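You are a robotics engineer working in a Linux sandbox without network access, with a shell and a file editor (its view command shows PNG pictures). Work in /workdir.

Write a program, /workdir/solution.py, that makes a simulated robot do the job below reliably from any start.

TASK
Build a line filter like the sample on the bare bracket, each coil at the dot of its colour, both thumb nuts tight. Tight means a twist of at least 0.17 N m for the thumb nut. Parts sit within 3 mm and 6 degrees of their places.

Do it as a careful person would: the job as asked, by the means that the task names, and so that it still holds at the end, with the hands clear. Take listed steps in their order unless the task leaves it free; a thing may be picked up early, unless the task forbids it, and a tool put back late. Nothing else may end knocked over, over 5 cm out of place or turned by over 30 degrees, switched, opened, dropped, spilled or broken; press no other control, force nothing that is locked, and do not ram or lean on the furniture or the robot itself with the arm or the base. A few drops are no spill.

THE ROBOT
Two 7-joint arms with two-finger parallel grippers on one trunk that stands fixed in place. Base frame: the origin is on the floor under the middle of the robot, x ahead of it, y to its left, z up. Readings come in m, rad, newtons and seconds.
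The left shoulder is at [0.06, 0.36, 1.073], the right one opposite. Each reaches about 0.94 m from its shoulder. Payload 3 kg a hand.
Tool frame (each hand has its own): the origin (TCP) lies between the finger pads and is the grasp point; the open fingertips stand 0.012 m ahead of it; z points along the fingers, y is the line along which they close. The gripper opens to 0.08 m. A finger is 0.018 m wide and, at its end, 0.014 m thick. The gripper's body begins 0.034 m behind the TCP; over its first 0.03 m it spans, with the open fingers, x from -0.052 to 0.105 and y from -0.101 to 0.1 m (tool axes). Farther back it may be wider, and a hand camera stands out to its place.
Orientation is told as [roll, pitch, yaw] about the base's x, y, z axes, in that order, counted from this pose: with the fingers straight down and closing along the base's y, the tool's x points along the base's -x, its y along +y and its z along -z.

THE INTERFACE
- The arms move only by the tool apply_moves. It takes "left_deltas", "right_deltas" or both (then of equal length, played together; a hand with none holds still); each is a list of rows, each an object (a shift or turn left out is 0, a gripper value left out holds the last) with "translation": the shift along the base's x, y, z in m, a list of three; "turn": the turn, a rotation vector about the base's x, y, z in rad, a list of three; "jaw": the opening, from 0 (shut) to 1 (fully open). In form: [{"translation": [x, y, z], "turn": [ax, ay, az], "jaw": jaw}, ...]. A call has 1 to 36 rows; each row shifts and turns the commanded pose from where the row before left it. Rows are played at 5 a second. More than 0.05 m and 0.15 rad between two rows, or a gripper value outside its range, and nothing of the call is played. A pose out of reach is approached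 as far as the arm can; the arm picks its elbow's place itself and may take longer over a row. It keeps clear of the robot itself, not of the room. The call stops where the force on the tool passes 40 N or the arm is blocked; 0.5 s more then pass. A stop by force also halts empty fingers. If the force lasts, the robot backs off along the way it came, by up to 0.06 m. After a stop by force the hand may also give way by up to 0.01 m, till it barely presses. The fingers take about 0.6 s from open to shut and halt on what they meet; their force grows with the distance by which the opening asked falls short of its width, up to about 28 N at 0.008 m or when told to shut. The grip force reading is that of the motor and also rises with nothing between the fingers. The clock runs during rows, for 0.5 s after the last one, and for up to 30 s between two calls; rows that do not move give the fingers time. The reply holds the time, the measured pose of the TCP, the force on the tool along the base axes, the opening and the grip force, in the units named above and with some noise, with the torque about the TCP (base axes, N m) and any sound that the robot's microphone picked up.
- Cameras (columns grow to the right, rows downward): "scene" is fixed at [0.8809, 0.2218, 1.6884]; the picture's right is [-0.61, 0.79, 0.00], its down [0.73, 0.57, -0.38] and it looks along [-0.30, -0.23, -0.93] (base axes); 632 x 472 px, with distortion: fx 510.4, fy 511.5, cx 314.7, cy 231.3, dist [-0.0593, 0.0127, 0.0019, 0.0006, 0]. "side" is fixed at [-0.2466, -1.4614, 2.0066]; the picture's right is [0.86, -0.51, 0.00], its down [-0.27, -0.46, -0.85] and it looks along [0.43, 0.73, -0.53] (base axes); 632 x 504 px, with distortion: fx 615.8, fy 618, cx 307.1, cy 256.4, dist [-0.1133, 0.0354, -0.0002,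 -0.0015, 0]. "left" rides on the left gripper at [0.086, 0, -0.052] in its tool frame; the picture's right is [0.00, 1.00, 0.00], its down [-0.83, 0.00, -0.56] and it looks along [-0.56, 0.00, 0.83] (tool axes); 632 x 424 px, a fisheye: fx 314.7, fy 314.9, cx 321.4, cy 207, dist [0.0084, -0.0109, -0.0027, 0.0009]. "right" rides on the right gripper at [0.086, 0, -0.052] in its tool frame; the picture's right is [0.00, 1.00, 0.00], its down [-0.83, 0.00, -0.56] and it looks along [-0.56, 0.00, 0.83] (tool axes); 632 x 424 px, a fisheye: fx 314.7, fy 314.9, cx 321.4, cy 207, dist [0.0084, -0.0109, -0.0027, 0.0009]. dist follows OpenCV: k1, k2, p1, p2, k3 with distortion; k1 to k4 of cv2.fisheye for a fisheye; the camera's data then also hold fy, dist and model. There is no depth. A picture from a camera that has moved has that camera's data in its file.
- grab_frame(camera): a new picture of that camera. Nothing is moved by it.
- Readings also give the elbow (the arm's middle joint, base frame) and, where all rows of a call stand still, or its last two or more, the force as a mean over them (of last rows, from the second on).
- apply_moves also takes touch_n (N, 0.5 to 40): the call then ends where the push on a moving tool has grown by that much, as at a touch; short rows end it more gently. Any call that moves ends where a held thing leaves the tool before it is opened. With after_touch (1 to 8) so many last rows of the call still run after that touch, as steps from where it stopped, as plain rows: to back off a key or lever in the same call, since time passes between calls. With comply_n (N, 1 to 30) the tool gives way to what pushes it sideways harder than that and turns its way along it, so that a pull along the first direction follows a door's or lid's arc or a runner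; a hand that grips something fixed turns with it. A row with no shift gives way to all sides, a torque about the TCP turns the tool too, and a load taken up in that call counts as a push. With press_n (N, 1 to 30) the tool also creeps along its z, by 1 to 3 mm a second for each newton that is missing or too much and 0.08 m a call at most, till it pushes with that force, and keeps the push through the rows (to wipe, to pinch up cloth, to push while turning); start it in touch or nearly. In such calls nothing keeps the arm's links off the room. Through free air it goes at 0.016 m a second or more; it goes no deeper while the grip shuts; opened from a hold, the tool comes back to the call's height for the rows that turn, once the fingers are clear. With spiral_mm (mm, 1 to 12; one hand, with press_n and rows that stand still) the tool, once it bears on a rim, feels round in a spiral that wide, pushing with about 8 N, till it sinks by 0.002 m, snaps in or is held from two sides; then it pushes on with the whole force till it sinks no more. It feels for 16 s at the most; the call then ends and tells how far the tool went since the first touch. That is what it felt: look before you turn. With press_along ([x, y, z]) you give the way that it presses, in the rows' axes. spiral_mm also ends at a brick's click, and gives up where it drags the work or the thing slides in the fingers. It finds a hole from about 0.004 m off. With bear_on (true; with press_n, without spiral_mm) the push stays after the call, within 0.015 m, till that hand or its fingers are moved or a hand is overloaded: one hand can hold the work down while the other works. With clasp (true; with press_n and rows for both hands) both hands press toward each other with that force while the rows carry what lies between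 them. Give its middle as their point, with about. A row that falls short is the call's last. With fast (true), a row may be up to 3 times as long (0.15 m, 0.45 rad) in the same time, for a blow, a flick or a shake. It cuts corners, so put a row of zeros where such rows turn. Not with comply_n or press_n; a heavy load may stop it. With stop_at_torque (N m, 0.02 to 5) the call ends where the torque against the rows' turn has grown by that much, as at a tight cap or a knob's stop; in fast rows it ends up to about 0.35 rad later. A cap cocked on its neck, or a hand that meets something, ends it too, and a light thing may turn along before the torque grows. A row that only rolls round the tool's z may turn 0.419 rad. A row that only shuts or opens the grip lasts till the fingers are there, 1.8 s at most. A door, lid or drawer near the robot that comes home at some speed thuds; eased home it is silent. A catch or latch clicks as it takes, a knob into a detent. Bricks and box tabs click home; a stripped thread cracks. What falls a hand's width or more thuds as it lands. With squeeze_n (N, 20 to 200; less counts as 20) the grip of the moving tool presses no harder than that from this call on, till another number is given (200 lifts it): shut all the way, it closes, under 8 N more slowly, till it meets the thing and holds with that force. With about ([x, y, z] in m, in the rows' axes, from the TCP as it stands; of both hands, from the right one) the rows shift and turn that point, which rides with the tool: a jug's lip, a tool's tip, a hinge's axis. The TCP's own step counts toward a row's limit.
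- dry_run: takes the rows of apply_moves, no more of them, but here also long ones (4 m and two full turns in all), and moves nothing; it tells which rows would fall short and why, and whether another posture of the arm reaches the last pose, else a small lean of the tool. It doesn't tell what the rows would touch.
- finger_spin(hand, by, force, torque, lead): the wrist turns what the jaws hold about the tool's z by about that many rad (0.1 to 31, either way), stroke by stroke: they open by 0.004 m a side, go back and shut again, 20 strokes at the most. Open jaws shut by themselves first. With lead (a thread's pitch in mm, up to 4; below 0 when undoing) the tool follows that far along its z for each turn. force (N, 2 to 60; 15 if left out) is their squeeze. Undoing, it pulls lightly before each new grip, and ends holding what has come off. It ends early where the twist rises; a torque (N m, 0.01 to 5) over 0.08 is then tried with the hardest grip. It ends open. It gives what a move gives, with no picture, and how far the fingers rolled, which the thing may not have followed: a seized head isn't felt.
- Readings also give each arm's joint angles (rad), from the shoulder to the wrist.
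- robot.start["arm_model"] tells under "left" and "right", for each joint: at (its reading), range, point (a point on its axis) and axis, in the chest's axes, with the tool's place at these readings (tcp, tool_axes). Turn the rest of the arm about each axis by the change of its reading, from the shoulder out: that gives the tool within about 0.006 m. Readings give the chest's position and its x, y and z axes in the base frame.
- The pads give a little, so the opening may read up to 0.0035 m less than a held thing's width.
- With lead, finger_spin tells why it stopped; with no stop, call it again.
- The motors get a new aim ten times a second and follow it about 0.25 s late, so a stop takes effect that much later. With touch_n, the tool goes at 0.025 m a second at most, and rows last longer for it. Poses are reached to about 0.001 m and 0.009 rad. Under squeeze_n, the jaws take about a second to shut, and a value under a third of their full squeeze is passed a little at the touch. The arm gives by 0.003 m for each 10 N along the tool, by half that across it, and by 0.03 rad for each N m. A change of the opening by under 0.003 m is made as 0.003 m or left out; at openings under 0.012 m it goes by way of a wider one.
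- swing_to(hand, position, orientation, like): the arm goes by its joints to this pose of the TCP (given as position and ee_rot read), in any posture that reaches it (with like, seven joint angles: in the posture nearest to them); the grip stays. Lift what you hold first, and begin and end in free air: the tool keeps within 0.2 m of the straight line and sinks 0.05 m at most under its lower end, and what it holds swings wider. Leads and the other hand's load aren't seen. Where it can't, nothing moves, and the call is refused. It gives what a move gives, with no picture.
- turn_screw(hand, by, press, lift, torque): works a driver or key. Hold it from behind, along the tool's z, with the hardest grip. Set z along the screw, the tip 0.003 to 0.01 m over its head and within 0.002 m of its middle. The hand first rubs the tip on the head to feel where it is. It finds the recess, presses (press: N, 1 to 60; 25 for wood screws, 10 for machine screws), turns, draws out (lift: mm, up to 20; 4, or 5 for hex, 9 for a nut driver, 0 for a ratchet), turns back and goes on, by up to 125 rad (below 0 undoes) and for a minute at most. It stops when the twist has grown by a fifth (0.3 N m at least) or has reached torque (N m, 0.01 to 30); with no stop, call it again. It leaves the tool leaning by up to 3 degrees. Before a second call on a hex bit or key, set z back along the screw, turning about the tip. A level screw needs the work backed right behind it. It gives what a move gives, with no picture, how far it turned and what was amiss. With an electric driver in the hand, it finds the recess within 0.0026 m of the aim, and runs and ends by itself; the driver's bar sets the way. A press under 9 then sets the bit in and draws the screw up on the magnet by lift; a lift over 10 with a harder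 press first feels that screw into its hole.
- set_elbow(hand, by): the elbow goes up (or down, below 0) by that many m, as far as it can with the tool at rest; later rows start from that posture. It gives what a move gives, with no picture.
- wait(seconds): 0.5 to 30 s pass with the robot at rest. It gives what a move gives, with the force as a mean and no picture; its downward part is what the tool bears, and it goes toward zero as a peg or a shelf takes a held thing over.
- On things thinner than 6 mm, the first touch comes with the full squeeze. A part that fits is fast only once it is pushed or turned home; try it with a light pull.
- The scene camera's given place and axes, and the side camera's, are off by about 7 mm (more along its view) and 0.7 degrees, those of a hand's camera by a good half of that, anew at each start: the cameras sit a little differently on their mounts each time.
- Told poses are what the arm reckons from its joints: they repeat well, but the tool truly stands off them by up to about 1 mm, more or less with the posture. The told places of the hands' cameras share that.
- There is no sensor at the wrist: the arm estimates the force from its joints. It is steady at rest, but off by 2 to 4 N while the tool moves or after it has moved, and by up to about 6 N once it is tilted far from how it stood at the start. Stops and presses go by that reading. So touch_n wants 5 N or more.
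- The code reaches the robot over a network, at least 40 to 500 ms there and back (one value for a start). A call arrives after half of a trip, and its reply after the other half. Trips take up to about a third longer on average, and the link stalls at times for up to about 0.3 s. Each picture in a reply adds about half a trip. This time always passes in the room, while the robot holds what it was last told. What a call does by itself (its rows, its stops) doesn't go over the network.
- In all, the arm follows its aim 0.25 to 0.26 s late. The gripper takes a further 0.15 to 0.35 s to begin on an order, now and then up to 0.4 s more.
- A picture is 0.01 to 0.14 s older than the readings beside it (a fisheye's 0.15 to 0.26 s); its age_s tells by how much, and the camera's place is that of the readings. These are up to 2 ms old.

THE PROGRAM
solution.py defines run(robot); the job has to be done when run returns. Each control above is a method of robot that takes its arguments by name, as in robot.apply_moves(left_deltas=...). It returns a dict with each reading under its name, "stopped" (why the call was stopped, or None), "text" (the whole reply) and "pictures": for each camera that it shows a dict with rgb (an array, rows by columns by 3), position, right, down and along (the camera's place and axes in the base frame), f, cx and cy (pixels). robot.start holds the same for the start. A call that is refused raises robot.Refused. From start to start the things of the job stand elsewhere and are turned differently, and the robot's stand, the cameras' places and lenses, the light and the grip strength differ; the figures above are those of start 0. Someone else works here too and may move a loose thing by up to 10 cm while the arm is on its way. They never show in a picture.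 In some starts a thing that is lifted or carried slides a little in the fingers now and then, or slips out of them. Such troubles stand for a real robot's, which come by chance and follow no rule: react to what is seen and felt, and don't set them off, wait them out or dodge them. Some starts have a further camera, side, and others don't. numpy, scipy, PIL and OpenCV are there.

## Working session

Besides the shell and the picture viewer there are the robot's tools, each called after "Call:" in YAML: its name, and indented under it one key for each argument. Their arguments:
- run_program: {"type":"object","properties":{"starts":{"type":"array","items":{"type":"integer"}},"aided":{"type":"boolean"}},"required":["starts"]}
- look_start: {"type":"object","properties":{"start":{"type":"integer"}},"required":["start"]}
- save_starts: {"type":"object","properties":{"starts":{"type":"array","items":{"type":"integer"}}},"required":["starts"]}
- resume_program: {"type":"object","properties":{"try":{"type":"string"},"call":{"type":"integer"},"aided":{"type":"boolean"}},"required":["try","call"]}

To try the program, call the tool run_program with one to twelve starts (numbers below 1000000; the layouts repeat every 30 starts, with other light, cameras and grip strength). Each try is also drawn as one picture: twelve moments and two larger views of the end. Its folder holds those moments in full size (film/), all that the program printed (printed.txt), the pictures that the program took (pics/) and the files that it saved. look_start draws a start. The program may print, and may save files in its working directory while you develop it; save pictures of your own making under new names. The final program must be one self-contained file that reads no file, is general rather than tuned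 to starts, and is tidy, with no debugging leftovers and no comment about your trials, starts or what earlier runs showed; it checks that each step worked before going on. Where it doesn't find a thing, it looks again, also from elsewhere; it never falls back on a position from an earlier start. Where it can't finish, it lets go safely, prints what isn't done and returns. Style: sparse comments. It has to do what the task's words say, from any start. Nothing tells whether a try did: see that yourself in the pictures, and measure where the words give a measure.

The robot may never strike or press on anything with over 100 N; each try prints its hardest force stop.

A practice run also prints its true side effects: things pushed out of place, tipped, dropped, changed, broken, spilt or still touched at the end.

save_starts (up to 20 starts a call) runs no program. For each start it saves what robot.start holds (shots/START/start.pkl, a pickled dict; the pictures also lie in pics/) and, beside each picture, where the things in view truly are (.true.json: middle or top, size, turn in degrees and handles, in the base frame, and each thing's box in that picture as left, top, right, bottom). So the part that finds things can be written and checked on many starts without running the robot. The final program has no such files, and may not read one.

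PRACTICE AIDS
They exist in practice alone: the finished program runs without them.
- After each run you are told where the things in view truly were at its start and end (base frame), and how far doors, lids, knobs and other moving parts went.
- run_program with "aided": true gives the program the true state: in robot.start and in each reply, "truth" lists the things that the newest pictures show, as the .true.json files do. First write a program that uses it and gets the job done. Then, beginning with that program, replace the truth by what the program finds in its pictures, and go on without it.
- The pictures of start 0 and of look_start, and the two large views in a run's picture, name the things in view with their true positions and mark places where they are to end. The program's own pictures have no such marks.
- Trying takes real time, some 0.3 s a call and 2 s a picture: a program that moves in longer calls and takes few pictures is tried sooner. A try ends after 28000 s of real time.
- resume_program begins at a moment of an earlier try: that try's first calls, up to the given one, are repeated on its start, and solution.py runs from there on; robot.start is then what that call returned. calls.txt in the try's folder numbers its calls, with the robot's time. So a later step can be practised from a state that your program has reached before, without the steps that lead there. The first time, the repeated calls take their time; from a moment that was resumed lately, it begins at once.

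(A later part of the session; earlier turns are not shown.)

```bash
cd /workdir/dev; cat src/30_vision.py src/35_finding.py
```

```text
# ---------------------------------------------------------------- pictures

CAMERA = pose([0.0863, 0, -0.052], Rotation.from_euler('ZYX', [np.pi / 2, 0, -0.5967]).as_matrix())


class View:
    """A fisheye picture from a hand, with that hand's pose and opening."""

    def __init__(self, picture, tcp, gap, mount):
        self.rgb = picture['rgb']
        self.focal = np.array([picture['f'], picture['fy']])
        self.centre = np.array([picture['cx'], picture['cy']])
        self.lens = np.r_[picture['dist'][::-1], 1]
        axes = np.array([picture['right'], picture['down'], picture['along']]).T
        self.tool = pose(tcp, Rotation.from_matrix(axes).as_matrix() @ CAMERA[:3, :3].T)
        middle = self.rgb[40:300:4, 140:500:4].reshape(-1, 3)
        self.white = np.median(middle[middle[:, 1] >= np.median(middle[:, 1])], 0)
        self.gap = gap
        self.fingers = finger_shape(gap)
        self.fields = {}
        self.set_mount(mount)

    def set_mount(self, mount):
        camera = self.tool @ CAMERA @ pose(mount[:3], mount[3:6])
        self.eye, self.axes = camera[:3, 3], camera[:3, :3]

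    def project(self, points):
        q = (points - self.eye) @ self.axes
        r = np.hypot(q[..., 0], q[..., 1]) + 1e-12
        angle = np.arctan2(r, q[..., 2])
        bent = angle * np.polyval(self.lens, np.minimum(angle * angle, 2.2))
        return q[..., :2] * (bent / r)[..., None] * self.focal + self.centre

    def on_level(self, pixels, z):
        d = (pixels - self.centre) / self.focal
        angle = r = norm(d, axis=-1) + 1e-12
        for _ in range(4):
            angle = r / np.polyval(self.lens, angle * angle)
        ray = np.c_[d * (np.sin(angle) / r)[:, None], np.cos(angle)] @ self.axes.T
        return self.eye + ray * ((z - self.eye[2]) / ray[:, 2])[:, None]

    def inside(self, pixels):
        u, v = pixels[..., 0], pixels[..., 1]
        rows, columns = self.rgb.shape[:2]
        return ((u > 4) & (u < columns - 5) & (v > 4) & (v < rows - 40)
                & (norm(pixels - self.centre, axis=-1) < 310))

    def sees(self, points, others=()):
        """Which points are in the picture and not behind the fingers or other things."""
        seen = self.inside(self.project(points))
        for shape, T in [(self.fingers, self.tool), *others]:
            back = inv(T)
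            seen[seen] = ~shape.hides(apply(back, points[seen]), apply(back, self.eye), 0.2 * MM)
        return seen

    def laid_flat(self, grid):
        """The picture as it falls on a grid of points, and which of them it shows well."""
        fingers = np.zeros(self.rgb.shape[:2], np.uint8)
        for u, v in self.project(apply(self.tool, self.fingers.skin)):
            cv2.circle(fingers, (int(u), int(v)), 12, 1, -1)
        pixels = self.project(grid)
        seen = self.inside(pixels) & (sample(fingers, pixels, cv2.INTER_NEAREST) == 0)
        return sample(self.rgb, pixels, cv2.INTER_LINEAR), seen & (norm(grid - self.eye, axis=2) < 0.48)

    def colours(self, points):
        """The colours at these points, relative to the bench's."""
        u, v = np.rint(self.project(points)).astype(int).T
        return self.rgb[v, u] / self.white

    def edges(self, shape, T, others=()):
        """The edge points of a shape in view, with their pixels and their directions there."""
        eye = apply(inv(T), self.eye)
        edges = shape.outline(eye)
        edges = edges[~shape.hides(edges[:, :3], eye)]
        edges = edges[self.sees(apply(T, edges[:, :3]), others)]
        points = apply(T, edges[:, :3])
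        pixels = self.project(points)
        along = self.project(points + 0.1 * MM * edges[:, 3:] @ T[:3, :3].T) - pixels
        return points, pixels, along / (norm(along, axis=1)[:, None] + 1e-12)

    def field(self, blur):
        if blur not in self.fields:
            self.fields[blur] = cv2.GaussianBlur(edge_field(self.rgb), (0, 0), blur)
        return self.fields[blur]

    def support(self, pixels, along, blur):
        """How strongly the picture shows an edge of that direction at each pixel."""
        field = self.field(blur)
        u = np.rint(pixels[..., 0]).astype(int).clip(0, field.shape[1] - 1)
        v = np.rint(pixels[..., 1]).astype(int).clip(0, field.shape[0] - 1)
        found = field[v, u]
        return (found[..., 0] * (along[:, 1] ** 2 - along[:, 0] ** 2)
                - found[..., 1] * 2 * along[:, 0] * along[:, 1])

    def nearest_edges(self, pixels, along, within):
        """For each pixel: the normal, the offset of the picture's edge along it, a weight, the bright side."""
        normal = np.stack([-along[:, 1], along[:, 0]], 1)
        steps = np.arange(-np.ceil(2.5 * within) - 1, np.ceil(2.5 * within) + 1.1, 0.5)
        light = cv2.GaussianBlur(self.rgb.astype(np.float32) ** 2, (0, 0), 0.6)
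        profile = sum(sample(light, pixels[:, None] + k * along[:, None] + steps[:, None] * normal[:, None])
                      for k in (-1.2, 0, 1.2)) / 3
        slope = (profile[:, 2:] - profile[:, :-2]) / (2 * np.sqrt(abs(profile).mean(1, keepdims=True) + 100))
        rise = norm(slope, axis=2)
        low, mid, high = rise[:, :-2], rise[:, 1:-1], rise[:, 2:]
        merit = ((mid > low) & (mid >= high)) * np.sqrt(mid) * np.exp(-0.5 * (steps[2:-2] / within) ** 2)
        best = np.arange(len(pixels)), merit.argmax(1)
        low, mid, high = low[best], mid[best], high[best]
        offset = steps[2:-2][best[1]] + 0.5 * np.clip((low - high) / (2 * (low + high - 2 * mid) - 1e-9), -1, 1)
        weight = np.clip((mid - 3) / 15, 0, 1) * (merit.max(1) > 0)
        return normal, offset, weight, np.sign(slope[:, 1:-1][best].sum(1))


def sample(image, pixels, how=cv2.INTER_CUBIC):
    return cv2.remap(image, pixels.astype(np.float32), None, how, borderMode=cv2.BORDER_REPLICATE)


def edge_field(rgb):
    """Edge strength from 0 to 1, as a vector at twice the angle of the gradient."""
    image = cv2.GaussianBlur(np.log(rgb.astype(np.float32) + 60), (0, 0), 0.8)
    gx, gy = (cv2.Sobel(image, -1, k, 1 - k, scale=1 / 8) for k in (1, 0))
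    xx, yy, xy = (gx * gx).sum(2), (gy * gy).sum(2), (gx * gy).sum(2)
    return np.dstack([xx - yy, 2 * xy]) / (xx + yy + 0.035 ** 2)[..., None]


def edge_score(views, shape, T, others=()):
    """Mean support for the shape's edges at this pose, and how many edge points were in view."""
    found = np.concatenate([view.support(*view.edges(shape, T, others)[1:], 0.6) for view in views])
    return (float(found.mean()) if len(found) else 0.0), len(found)


def pixel_rates(view, points, pixels, frame):
    """Pixel shifts for the three shifts and three turns of the frame."""
    axes = frame[:3, :3].T
    moves = [np.broadcast_to(a, points.shape) for a in axes] + [np.cross(a, points - frame[:3, 3]) for a in axes]
    return np.stack([(view.project(points + 1e-5 * m) - pixels) / 1e-5 for m in moves], 2)


def nudged(T, frame, by):
    return frame @ pose(by[:3], by[3:]) @ inv(frame) @ T


def search(views, shape, T, frame, span, others=()):
    """The pose with the best edge support within span (three shifts, three turns of the frame)."""
    span = np.array(span, float)
    for _ in range(5):
        seen = [(view, *view.edges(shape, T, others)) for view in views]
        seen = [(view, pixels, along, pixel_rates(view, points, pixels, frame))
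                for view, points, pixels, along in seen if len(points)]
        if not seen:
            break
        speed = np.sqrt((np.concatenate([s[3] for s in seen]) ** 2).sum(1).mean(0)) + 1e-9
        stride = max(1.0, (speed * span).max() / 8)
        counts = np.ceil(speed * span / stride).astype(int)
        trials = np.array(list(itertools.product(*[np.arange(-n, n + 1) for n in counts]))) * span / counts.clip(1)
        blur = max(1.0, round(0.7 * stride))
        score = sum(view.support(pixels + np.einsum('nuk,tk->tnu', rates, trials, optimize=True), along, blur).sum(1)
                    for view, pixels, along, rates in seen)
        best = trials[score.argmax()]
        T = nudged(T, frame, best)
        frame = shifted(frame, frame[:3, :3] @ best[:3])
        if stride <= 1:
            break
        span = np.minimum(span, 2.5 * stride / speed) * 0.9
    return T


def refine(views, shape, T, frame, spread, others=()):
    """Least-squares fit to the pictures' edges; spread is how far the pose may be off along the frame's axes."""
    spread = np.r_[spread, 0.25]
    x = np.zeros(7)
    for within in (2.0, 1.4, 1.0, 1.0):
        rates, offsets, weights = [], [], []
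        for view in views:
            points, pixels, along = view.edges(shape, nudged(T, frame, (x * spread)[:6]), others)
            if len(points):
                normal, offset, weight, bright = view.nearest_edges(pixels, along, within)
                moves = np.einsum('nu,nuk->nk', normal, pixel_rates(view, points, pixels, frame))
                rates.append(np.c_[moves, bright] * spread)
                offsets.append(offset - bright * x[6] * spread[6])
                weights.append(weight)
        if not rates:
            break
        rates, offsets, weights = np.vstack(rates), np.hstack(offsets), np.hstack(weights)
        step = np.zeros(7)
        for _ in range(8):
            w = weights / (1 + ((offsets - rates @ step) / (0.7 * within)) ** 2) ** 2
            step = np.linalg.solve(rates.T @ (rates * w[:, None]) + np.eye(7), rates.T @ (w * offsets) - x)
        x += step
    return nudged(T, frame, (x * spread)[:6])


# ---------------------------------------------------------------- the camera's place on its hand

def level_grid(corner, size, step, z):
    x, y = (c + step * np.arange(int(s / step)) for c, s in zip(corner, size))
    return np.stack([*np.meshgrid(x, y, indexing='ij'), np.full((len(x), len(y)), z)], -1)


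def bench_matches(views, middle, step, slack):
    """Pixel pairs that show the same spot of the bench's grain, for each pair of views."""
    grid = level_grid(np.subtract(middle, 0.19), (0.38, 0.38), step, BENCH)
    half, maps = round(0.013 / step), []
    for view in views:
        pixels = view.project(grid)
        grey = sample(view.rgb.astype(np.float32).mean(2), pixels)
        usable = view.inside(pixels) & (pixels[..., 1] < 295)
        usable &= (grey > 0.6 * np.percentile(grey[usable], 75)) & (grey < 253)
        grey = np.log(np.maximum(grey, 5))
        maps.append((cv2.GaussianBlur(grey, (0, 0), 1) - cv2.GaussianBlur(grey, (0, 0), 5),
                     cv2.erode(usable.astype(np.uint8), np.ones((2 * half + 5,) * 2))))
    pairs, wide = [], half + slack
    for a, b in itertools.combinations(range(len(views)), 2):
        here, there = [], []
        for i, j in itertools.product(range(wide, len(grid) - wide, half + 2), repeat=2):
            if not (maps[a][1][i, j] and maps[b][1][i, j]):
                continue
            r = cv2.matchTemplate(maps[b][0][i - wide:i + wide + 1, j - wide:j + wide + 1],
                                  maps[a][0][i - half:i + half + 1, j - half:j + half + 1], cv2.TM_CCOEFF_NORMED)
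            _, peak, _, (n, m) = cv2.minMaxLoc(r)
            if peak > 0.55 and 0 < min(m, n) and max(m, n) < 2 * slack:
                fine = [(lo - hi) / (2 * (lo + hi - 2 * peak) - 1e-9)
                        for lo, hi in ((r[m - 1, n], r[m + 1, n]), (r[m, n - 1], r[m, n + 1]))]
                here.append(grid[i, j])
                there.append(grid[i, j] + step * np.array([m + fine[0] - slack, n + fine[1] - slack, 0]))
        if len(here) > 5:
            pairs.append((views[a], views[a].project(np.array(here)), views[b], views[b].project(np.array(there))))
    return pairs


def calibrate(views, portrait, middle):
    """The mount's error and the bench's height, from the bench's grain and the pads in portrait."""
    def misfit(x, pairs, pads=None):
        for view in (*views, portrait):
            view.set_mount(x)
        errors = [x / [0.01, 0.01, 0.01, 0.02, 0.02, 0.02, 0.002]]
        for a, here, b, there in pairs:
            apart = a.on_level(here, BENCH + x[6]) - b.on_level(there, BENCH + x[6])
            errors.append(apart[:, :2].ravel() / MM * min(1, np.sqrt(8 / len(here))))
        if pads:
            points, found, normal, weight = pads
            errors.append(((portrait.project(points) - found) * normal).sum(1) * weight * 1.5)
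        return np.concatenate(errors)

    def solve(x, *args):
        x = least_squares(misfit, x, loss='cauchy', f_scale=0.5, x_scale=MM, args=args).x
        misfit(x, *args)
        return x

    x = solve(np.zeros(7), bench_matches(views, middle, 1.0 * MM, 26))
    pairs = bench_matches(views, middle, 0.7 * MM, 10)
    shape = pad_shape(portrait.gap)
    portrait.fingers = Shape()
    guess = search([portrait], shape, portrait.tool, pose(portrait.tool[:3, 3], portrait.axes),
                   [6 * MM, 6 * MM, 12 * MM, 0, 0, 0])
    x[:3] -= (guess - portrait.tool)[:3, 3] @ portrait.axes
    misfit(x, pairs)
    for within in (2.5, 1.5, 1.0):
        points, pixels, along = portrait.edges(shape, portrait.tool)
        normal, offset, weight, _ = portrait.nearest_edges(pixels, along, within)
        x = solve(x, pairs, (points, pixels + normal * offset[:, None], normal, weight))
    good = len(pairs) >= 2 and edge_score([portrait], shape, portrait.tool)[0] > 0.5
    return x[:6], BENCH + x[6], good


# ---------------------------------------------------------------- finding things

def looks_like(tone, colours):
    """Which colours, relative to the bench's own, fit the tone."""
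    r, g, b = colours.T
    return {'red': (r > 1.4 * g) & (b > 0.75 * g), 'green': (g > 1.15 * r) & (g > 0.9 * b),
            'iron': (g < 0.72) & (r < 1.4 * g) & (r > 0.8 * g) & (b < 1.35 * g),
            'board': (g < 0.8) & (r > 1.08 * g), 'brass': (b < 0.8 * r) & (r < 1.8 * g) & (r > 0.3),
            'steel': (g > 0.3) & (r < 1.25 * g) & (b > 0.85 * g)}[tone]


def tone_score(views, shape, T, others=()):
    """The share of the shape's coloured faces that shows its colour."""
    shares = []
    for tone in set(shape.tones) - {''}:
        points, fits = shape.skin[shape.tones == tone], []
        for view in views:
            front = apply(T, points[~shape.hides(points, apply(inv(T), view.eye))])
            fits += [looks_like(tone, view.colours(front[view.sees(front, others)]))]
        shares.append(np.concatenate(fits).sum() / (sum(map(len, fits)) + 1))
    return np.mean(shares)


class Overview:
    """Views of the whole bench, laid flat at any height and searched for outlines."""
    CORNER, SIZE, STEP = (0.48, -0.38), (0.54, 1.0), 2 * MM

    def __init__(self, groups):
        self.groups = groups
        self.views = [view for group in groups for view in group]
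        self.grid = level_grid(self.CORNER, self.SIZE, self.STEP, BENCH)
        self.spectra = {}

    def spectrum(self, level):
        if level not in self.spectra:
            fine = level_grid(np.subtract(self.CORNER, self.STEP / 4), self.SIZE, self.STEP / 2, BENCH + level * MM)
            total, weight = 0, 0.5
            for view in self.views:
                rgb, seen = view.laid_flat(fine)
                total = total + edge_field(rgb) * seen[..., None]
                weight = weight + seen
            field = cv2.GaussianBlur(np.float32(total / weight[..., None]), (0, 0), 1)
            field = cv2.resize(field, self.grid.shape[1::-1], interpolation=cv2.INTER_AREA)
            self.spectra[level] = fft2(field[..., 0] + 1j * field[..., 1])
        return self.spectra[level]

    def candidates(self, shape, rest, period, count):
        """Poses of the shape, lying as in rest, at which its upper edges match best."""
        points, along = apply(rest, shape.edges[:, :3]), shape.edges[:, 3:] @ rest[:3, :3].T
        upper = ~shape.hides(apply(inv(rest), points + 0.8 * MM * Z), apply(inv(rest), 50 * Z), 0.5 * MM)
        upper &= abs(along[:, 2]) < 0.1
        points, along = points[upper], along[upper]
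        levels = np.rint(points[:, 2] / (3 * MM)) * 3
        best, best_yaw = np.zeros((2, *self.grid.shape[:2]))
        for yaw in np.arange(0, period, 1.4 * self.STEP / norm(points[:, :2], axis=1).max()):
            spots = (points[:, 0] + 1j * points[:, 1]) * np.exp(1j * yaw) / self.STEP
            facing = ((along[:, 0] - 1j * along[:, 1]) * np.exp(-1j * yaw)) ** 2
            total = 0
            for level in set(levels):
                here, stamp = levels == level, np.zeros(best.shape, np.complex64)
                np.add.at(stamp, (np.rint(spots.real[here]).astype(int), np.rint(spots.imag[here]).astype(int)), facing[here])
                total = total + self.spectrum(level) * fft2(stamp).conj()
            score = ifft2(total).real
            best_yaw[score > best] = yaw
            best = np.maximum(best, score)
        peaks = np.argwhere((best == maximum_filter(best, 11)) & (best > 0))
        peaks = peaks[np.argsort(-best[tuple(peaks.T)])[:count]]
        return [pose(self.grid[i, j], best_yaw[i, j] * Z) @ rest for i, j in peaks]

    def bare(self):
        """Where two views agree on the bench's grain."""
        def blur(image, sigma):
            return cv2.GaussianBlur(np.float32(image), (0, 0), sigma)

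        fine = level_grid(self.CORNER, self.SIZE, 1.25 * MM, BENCH)
        match = np.zeros(fine.shape[:2], np.float32)
        for group in self.groups:
            grains = []
            for view in group:
                rgb, seen = view.laid_flat(fine)
                grey = np.log(rgb.mean(2) + 20)
                grain = blur(grey, 0.9) - blur(grey, 4)
                seen &= rgb[..., 1] > view.white[1] / 2
                grains.append(seen * grain / np.sqrt(blur(grain ** 2, 3) + 0.004 ** 2))
            for a, b in itertools.combinations(grains, 2):
                match = np.maximum(match, blur(a * b, 5))
        return cv2.resize(match, self.grid.shape[1::-1], interpolation=cv2.INTER_AREA) > 0.35

    def confirm(self, thing, T, others):
        """Fits the thing near T; returns how well its edges and colours match, and the pose."""
        views = min(self.groups, key=lambda group: np.mean([norm(view.eye - T[:3, 3]) for view in group]))
        turn = 0.06 * (not thing.spins(T))
        T = search(views, thing.shape, T, thing.frame(T), [3 * MM, 3 * MM, 0, 0, 0, turn], others)
        T = refine(views, thing.shape, T, thing.frame(T), [2 * MM, 2 * MM, 0.3 * MM, 1e-4, 1e-4, 0.03], others)
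        score, count = edge_score(views, thing.shape, T, others)
        tone = tone_score(views, thing.shape, T, others) / (0.15 if 'coil' in thing.name else 0.6)
        return score * min(1, count / 60) * min(1, tone), T

    def dot_contrast(self, T, others):
        """How much redder the spot of the dot at +x is than that at -x, on a bracket at T."""
        redness = []
        for x in (LEG_X, -LEG_X):
            points = apply(T, np.c_[ring(3, x, DOT_Y, 8), np.full(8, 14)] * MM)
            r, g, _ = np.vstack([view.colours(points[view.sees(points, others)]) for view in self.views]).T
            redness.append(np.median((r - g) / (r + g + 0.01)) if len(r) else np.nan)
        return np.nan_to_num(redness[0] - redness[1])
```

```bash
cd /workdir/dev; cat src/40_hand.py src/50_plan.py
```

```text
# ---------------------------------------------------------------- the hands

OPEN = 0.08
ARM_LENGTH = 0.719


def box_skin(*spans):
    """Points on the faces of a box given by its three spans in mm."""
    grid = np.stack(np.meshgrid(*[np.linspace(a, b, int((b - a) / 6) + 2) for a, b in spans]), -1).reshape(-1, 3)
    return np.unique(grid[((grid == grid.min(0)) | (grid == grid.max(0))).any(1)], axis=0) * MM


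PAD = box_skin((-9, 9), (0, 14), (-7, 12))
SHANK = np.vstack([box_skin((-10.5, 10.5), (6, 21), (-16, -7)), box_skin((-10.5, 10.5), (6, 27), (-36, -16))])
HOUSING = np.vstack([box_skin((-24, 24), (-102, 102), (-70, -34)), box_skin((-53, -47), (-19, 19), (-85, -45)),
                     box_skin((101, 107), (-18, 18), (-85, -49)), box_skin((-55, 55), (-55, 55), (-135, -105)),
                     *[box_skin((x, x), (-y, y), (z, z)) for end in ((-53, 19, -45), (107, 18, -49))
                       for x, y, z in np.linspace((24 * np.sign(end[0]), 102, -34), end, abs(end[0]) // 7)]])
FOREARM = np.array([(x, y, -70 * np.sqrt(1 - (y / 110) ** 2 - (min(x, 0) / 110) ** 2))
                    for x in range(-48, 200, 8) for y in range(-96, 97, 8)]) * MM


def pads(gap):
    return np.vstack([(PAD + gap / 2 * Y) * [1, k, 1] for k in (-1, 1)])


class Hand:
    def __init__(self, robot, side):
        self.robot, self.side = robot, side
        self.sign = 1 if side == 'left' else -1
        self.shoulder = np.add(robot.start['chest position'], robot.start['arm_model'][side]['point'][0])
        self.rest = pose([0.42, 0.5 * self.sign, 1.0], DOWN)
        self.mount, self.bench, self.calibrated = np.zeros(6), BENCH, False
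        self.aim = None
        self.load = self.held = None
        self.read(robot.start)

    def read(self, reply):
        turn = Rotation.from_euler('xyz', reply[self.side + '_ee_rot']).as_matrix() @ DOWN
        self.T = pose(reply[self.side + '_position'], turn)
        self.gap = reply[self.side + '_finger_gap']
        self.twist = reply[self.side + '_moment'][2]
        if self.aim is None or reply['stopped'] or not self.is_at(self.aim, 2.5 * MM, 0.02):
            self.aim = self.T
        return reply

    def is_at(self, T, near=3 * MM, angle=0.03):
        return norm(self.T[:3, 3] - T[:3, 3]) < near and norm(rotvec(self.T @ inv(T))) < angle

    def wrist_middle(self, T):
        """The heading at which the last joint stands in the middle of its range."""
        reach = T[:3, 3] - 0.207 * T[:3, 2] - self.shoulder
        return np.arctan2(reach[1], reach[0]) - self.sign * np.pi / 4

    def wrist(self, T):
        """Where the forearm ends."""
        point = T[:3, 3] - 0.207 * T[:3, 2]
        inward = np.cross(T[:3, 2], np.cross(self.shoulder - point, T[:3, 2]))
        return point + 0.088 * inward / norm(inward)

    def spare(self, T):
        """How much arm length (m) and wrist turn (rad) is left over at this pose."""
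        return (ARM_LENGTH - norm(self.wrist(T) - self.shoulder),
                2.86 - abs(wrap(heading_and_lean(T)[0] - self.wrist_middle(T))))

    def reaches(self, T):
        length, turn = self.spare(T)
        outward = (T[:2, 3] - self.shoulder[:2]) / norm(T[:2, 3] - self.shoulder[:2])
        return length > 4 * MM and turn > 0.25 and T[:2, 2] @ outward > -0.3

    def hull(self, T, gap):
        """Points on the gripper and the forearm, all but the pads lowered by a margin."""
        shanks = [(SHANK + gap / 2 * Y) * [1, k, 1] for k in (-1, 1)]
        wrist = self.wrist(T)
        along = (self.shoulder - wrist) / norm(self.shoulder - wrist)
        forearm = wrist + FOREARM @ [along, np.cross(Z, along), Z]
        rest = np.vstack([apply(T, np.vstack([*shanks, HOUSING])), forearm])
        return np.vstack([apply(T, pads(gap)), rest - 2.5 * MM * Z])

    def between(self, start, end, stride=0.04):
        """Poses from start to end that turn the wrist the way its range allows."""
        (h0, lean0), (h1, lean1) = heading_and_lean(start), heading_and_lean(end)
        if abs(wrap(h1 - h0)) < 0.2:
            h1 = h0 + wrap(h1 - h0)
        else:
            h0, h1 = (m + wrap(h - m) for h, m in ((h0, self.wrist_middle(start)), (h1, self.wrist_middle(end))))
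        way = end[:3, 3] - start[:3, 3]
        count = int(max(norm(way) / stride, (abs(h1 - h0) + norm(lean1 - lean0)) / 0.14)) + 1
        return [pose(start[:3, 3] + t * way, tool_axes(h0 + t * (h1 - h0), lean0 + t * (lean1 - lean0)))
                for t in np.arange(1, count + 1) / count]

    def play(self, rows, **options):
        """Plays the rows; returns why they were stopped, or None."""
        for first in range(0, len(rows), 36):
            reply = self.robot.apply_moves(**{self.side + '_deltas': rows[first:first + 36]}, **options)
            if reply['stopped']:
                break
        self.read(reply)
        if self.load and self.gap < 6 * MM:
            lost, self.load = self.load, None
            raise Trouble(f'the {lost.name} slipped out of the fingers')
        return reply['stopped']

    def move(self, *stations, stride=0.04, jaw=None, **options):
        poses = [T for a, b in zip([self.aim, *stations], stations) for T in self.between(a, b, stride)]
        rows = [{'translation': (b - a)[:3, 3].tolist(), 'turn': rotvec(b @ inv(a)).tolist()}
                for a, b in zip([self.aim, *poses], poses)]
        if jaw is not None:
            rows[0]['jaw'] = min(jaw / OPEN, 1.0)
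        self.aim = poses[-1]
        return self.play(rows, **options)

    def go(self, *stations, **options):
        if self.move(*stations, **options) or not self.is_at(stations[-1], 5 * MM, 0.05):
            raise Trouble(f'the {self.side} hand did not get through')

    def ease(self, T, stride=5 * MM):
        """Goes gently to T, where nothing should be in the way."""
        self.move(T, stride=stride, touch_n=9)
        if not self.is_at(T):
            raise Trouble(f'something is in the way of the {self.side} hand')

    def set_jaw(self, gap):
        self.play([{'jaw': min(gap / OPEN, 1.0)}])

    def settle(self, T, points, near):
        """Nudges the hand until points that ride with it (tool frame) lie level within near of where T has them."""
        for attempt in range(6):
            errors = apply(T, points) - apply(self.T, points)
            if norm(errors[:, :2], axis=1).max() < near * (1 + attempt / 5):
                break
            turn = rotvec(T @ inv(self.T))
            turn *= 0.7 * (abs(turn) > [0.007, 0.007, 0.003])
            shift = 0.7 * errors.mean(0) - np.cross(turn, self.T[:3, :3] @ np.mean(points, 0))
            aim = pose(self.aim[:3, 3] + shift, Rotation.from_rotvec(turn).as_matrix() @ self.aim[:3, :3])
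            self.move(shifted(aim, 2 * MM * Z), aim)

    def look(self):
        self.read(self.robot.wait(seconds=0.5))
        picture = self.robot.grab_frame(camera=self.side)['pictures'][self.side]
        return View(picture, self.T[:3, 3], self.gap, self.mount)


def camera_on(target, distance, heading, pitch):
    """The tool pose that has the target in the middle of the picture."""
    camera = pose(turn=tool_axes(heading, pitch * np.array([-np.sin(heading), np.cos(heading), 0]))) @ CAMERA
    return pose(np.array(target) - distance * camera[:3, 2], camera[:3, :3]) @ inv(CAMERA)


# ---------------------------------------------------------------- choosing how to move a thing

Grip = namedtuple('Grip', 'cost hand tool width take opening')
Transfer = namedtuple('Transfer', 'cost grip goal', defaults=(np.inf, None, None))
Drag = namedtuple('Drag', 'cost hand start gap way', defaults=(np.inf, None, None, None, None))
LEANS = np.arange(-55, 56, 5) * DEG
TILTS = np.array([0, 2, 4, 8, 12, 16, 20]) * DEG
PAD_FACE = np.array([(x, 0, z) for x in range(-8, 9, 2) for z in range(-6, 12, 2)]) * MM


class Room:
    """How high things stand on the bench, with their outlines widened by a tight, a fair and a wide margin."""
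    CORNER, CELL, CELLS = np.array([0.4, -0.6]), 1.5 * MM, np.array([480, 880])

    def __init__(self, clouds):
        points = np.vstack([np.zeros((0, 3)), *clouds])
        heights = np.full(self.CELLS, BENCH, np.float32)
        np.maximum.at(heights, self.cell(points), points[:, 2])
        self.heights = np.dstack([cv2.dilate(heights, cv2.getStructuringElement(cv2.MORPH_ELLIPSE, (n, n)))
                                  for n in (5, 11, 19)])

    def cell(self, points):
        return tuple(np.rint((points[:, :2] - self.CORNER) / self.CELL).astype(int).clip(0, self.CELLS - 1).T)

    def gaps(self, points):
        """How far each point could sink, for each of the three margins."""
        return points[:, 2:] - self.heights[self.cell(points)]

    def headroom(self, points):
        return self.gaps(points).min(0)

    def cost(self, hand, T, gap):
        """How cramped or stretched the hand is at T; infinite where it does not fit."""
        if lean_of(T) > 1.1 or not (hand.reaches(T) and hand.reaches(shifted(T, 0.04 * Z))):
            return np.inf
        tight, fair, wide = self.headroom(hand.hull(T, gap)) < 0.9 * MM
        length, turn = hand.spare(T)
        return np.inf if tight else fair + 0.4 * wide + max(0, 1 - length / 0.03) + max(0, 1 - turn / 0.8)


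def release(grip):
    return min(grip.width + 7 * MM, OPEN)


def lifted_clear(tool, gap):
    return shifted(tool, max(0, BENCH + 1.3 * MM - apply(tool, pads(gap))[:, 2].min()) * Z)


def grips_on(thing, T, hands, leans):
    """The grips that suit a thing lying as at T, wherever that is."""
    grips, itself = [], Room([thing.cloud(T)])
    for (point, axis, width), side, lean in itertools.product(thing.grips, (1, -1), leans):
        closing = side * T[:3, :3] @ axis
        if abs(closing[2]) > 0.2:
            continue
        tool = pose(apply(T, point), tool_axes(np.arctan2(-closing[0], closing[1]), lean * closing))
        tool, opening = lifted_clear(tool, width), min(width + 12 * MM, OPEN)
        contact = min(thing.shape.contains(apply(inv(T) @ tool, PAD_FACE + k * (width / 2 - 1.5 * MM) * Y)).mean()
                      for k in (-1, 1))
        lever = norm((tool[:3, 3] - apply(T, thing.middle))[:2])
        if contact > 0.1 and itself.headroom(hands[0].hull(tool, opening))[0] > 0:
            cost = abs(lean) / 0.2 + lever / 0.03 + 4 * max(0, 0.4 - contact)
            grips += [Grip(cost, hand, inv(T) @ tool, width, inv(T) @ tool, opening) for hand in hands]
    return grips


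def stretched(grip, T, top):
    """The grip with the hand nearer its shoulder: tilted, or wide open so that the far finger rakes the thing in."""
    tool = T @ grip.tool
    inward = tool[:3, 1] * np.sign(tool[:3, 1] @ (grip.hand.shoulder - tool[:3, 3]))
    for tilt, rake in sorted(itertools.product(TILTS, (0, 1)), key=lambda way: way[0] / 0.06 + 1.5 * way[1]):
        needed = min(grip.width + 12 * MM + 0.04 * tilt, OPEN)
        opening = OPEN if rake else needed
        take = pose(tool[:3, 3] + (opening - needed) / 2 * inward,
                    Rotation.from_rotvec(tilt * np.cross(Z, inward)).as_matrix() @ tool[:3, :3])
        take = lifted_clear(take, opening)
        far_tip = apply(take, pads(opening)).reshape(2, -1, 3)[..., 2].min(1).max()
        if far_tip < top - 3.5 * MM and not (rake and top > BENCH + 0.03):
            yield grip._replace(cost=grip.cost + tilt / 0.06 + 1.5 * rake, take=inv(T) @ take, opening=opening)


def usable(grips, T, room, top=None):
    """Those of the grips that can take their thing from pose T, best first."""
    found = []
    for grip in grips:
        near = top and grip.hand.spare(T @ grip.tool)[0] > -0.06
        for way in stretched(grip, T, top) if near else [grip]:
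            cost = room.cost(way.hand, T @ way.take, way.opening)
            if np.isfinite(cost):
                found.append(way._replace(cost=way.cost + cost))
                break
    return sorted(found, key=lambda grip: grip.cost)


def best_transfer(grips, goals, room, limit=np.inf, steepest=1.1):
    """The best way, if any costs less than limit, to set a thing down at one of the goals."""
    best = Transfer(limit)
    for grip in grips:
        if grip.cost >= best.cost:
            break
        for goal in goals:
            tool = goal @ grip.tool
            if lean_of(tool) < steepest:
                cost = grip.cost + lean_of(tool) / 0.4 + room.cost(grip.hand, tool, release(grip))
                if cost < best.cost:
                    best = Transfer(cost, grip, goal)
    return best if best.grip else Transfer()


def stands_free(thing, T, room, margin=2):
    return room.headroom(thing.cloud(T))[margin] > -3 * MM


def best_grips(thing, hands, room, leans=LEANS):
    return usable(grips_on(thing, thing.T, hands, leans), thing.T, room, thing.cloud()[:, 2].max())


def onward_grips(thing, T, goals, hands, room):
    """The upright grips that take a thing lying as at T to one of its goals, with the cost of that."""
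    ways = [best_transfer([grip], goals, room, steepest=0.3) for grip in grips_on(thing, T, hands, [0])]
    return [way.grip._replace(cost=way.cost) for way in ways if way.grip]


def best_layover(thing, grips, rest, onward, spots, room):
    """The best way to set a thing down on a free spot, lying as in rest, ready for one of the onward grips."""
    best = Transfer()
    if not (grips and onward):
        return best
    least = grips[0].cost + min(grip.cost for grip in onward)
    for tried, spot in enumerate(spots):
        far = norm(spot[:2] - thing.T[:2, 3]) / 0.2
        if best.cost < least + far + tried / 8:
            break
        for yaw in np.arange(0, 15 if thing.spins(rest) else 180, 22.5) * DEG:
            T = thing.laid(pose(turn=yaw * Z) @ rest, spot)
            for second in usable(onward, T, room)[:1] if stands_free(thing, T, room) else ():
                level = [T @ S for S in thing.twins] + [thing.laid(pose(turn=np.pi * Z) @ T, spot)] * (rest[2, 2] < 0.9)
                first = best_transfer(grips[:80], level, room, best.cost - second.cost - far)
                if first.grip:
                    best = first._replace(cost=first.cost + second.cost + far)
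    return best


def best_drag(thing, hands, room):
    """The best way to slide a flat thing nearer under a fingertip, to where it can be gripped."""
    best, grips = Drag(), grips_on(thing, thing.T, hands, LEANS[7:-7:2])
    top = np.r_[apply(thing.T, thing.middle)[:2], thing.cloud()[:, 2].max()]
    for hand in hands if top[2] < BENCH + 0.016 else ():
        out, starts = np.arctan2(*(top - hand.shoulder)[1::-1]), []
        styles = [(OPEN, lean, heading) for lean in (0, 2, 4, 6, 7) for heading in (75, 90, 105, 255, 270, 285)]
        styles += [(0, lean, heading) for lean in range(10, 41, 5) for heading in range(0, 360, 30)]
        for (gap, lean, heading), along in itertools.product(styles, (0, -0.025, 0.025, -0.05, 0.05)):
            T = pose(turn=tool_axes(out + heading * DEG, lean * DEG * np.array([np.sin(out), -np.cos(out), 0])))
            tips = apply(T, pads(gap))
            if gap:
                tips = tips[tips[:, :2] @ [np.cos(out), np.sin(out)] > 0]
            T = shifted(T, top + along * thing.T[:3, 0] - tips[tips[:, 2] < tips[:, 2].min() + 0.3 * MM].mean(0))
            if abs(along) < thing.shape.skin[:, 0].max() - 8 * MM:
                starts.append((room.cost(hand, T, gap) + abs(along) / 0.025, T, gap))
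        starts = sorted((start for start in starts if np.isfinite(start[0])), key=lambda start: start[0])[:20]
        for aside, length in itertools.product((0, -0.5, 0.5, -1, 1), (0.02, 0.04, 0.06, 0.09)) if starts else ():
            way = -length * np.array([np.cos(out + aside), np.sin(out + aside), 0])
            steps = np.linspace(0, way, 5)[1:]
            if all(stands_free(thing, shifted(thing.T, step), room, 0) for step in steps):
                for grip in usable(grips, shifted(thing.T, way), room, top[2])[:1]:
                    for cost, T, gap in starts:
                        cost += grip.cost + length / 0.06
                        if cost < best.cost:
                            cost += max(room.cost(hand, shifted(T, step), gap) for step in steps)
                            best = min(best, Drag(cost, hand, T, gap, way), key=lambda drag: drag.cost)
    return best
```

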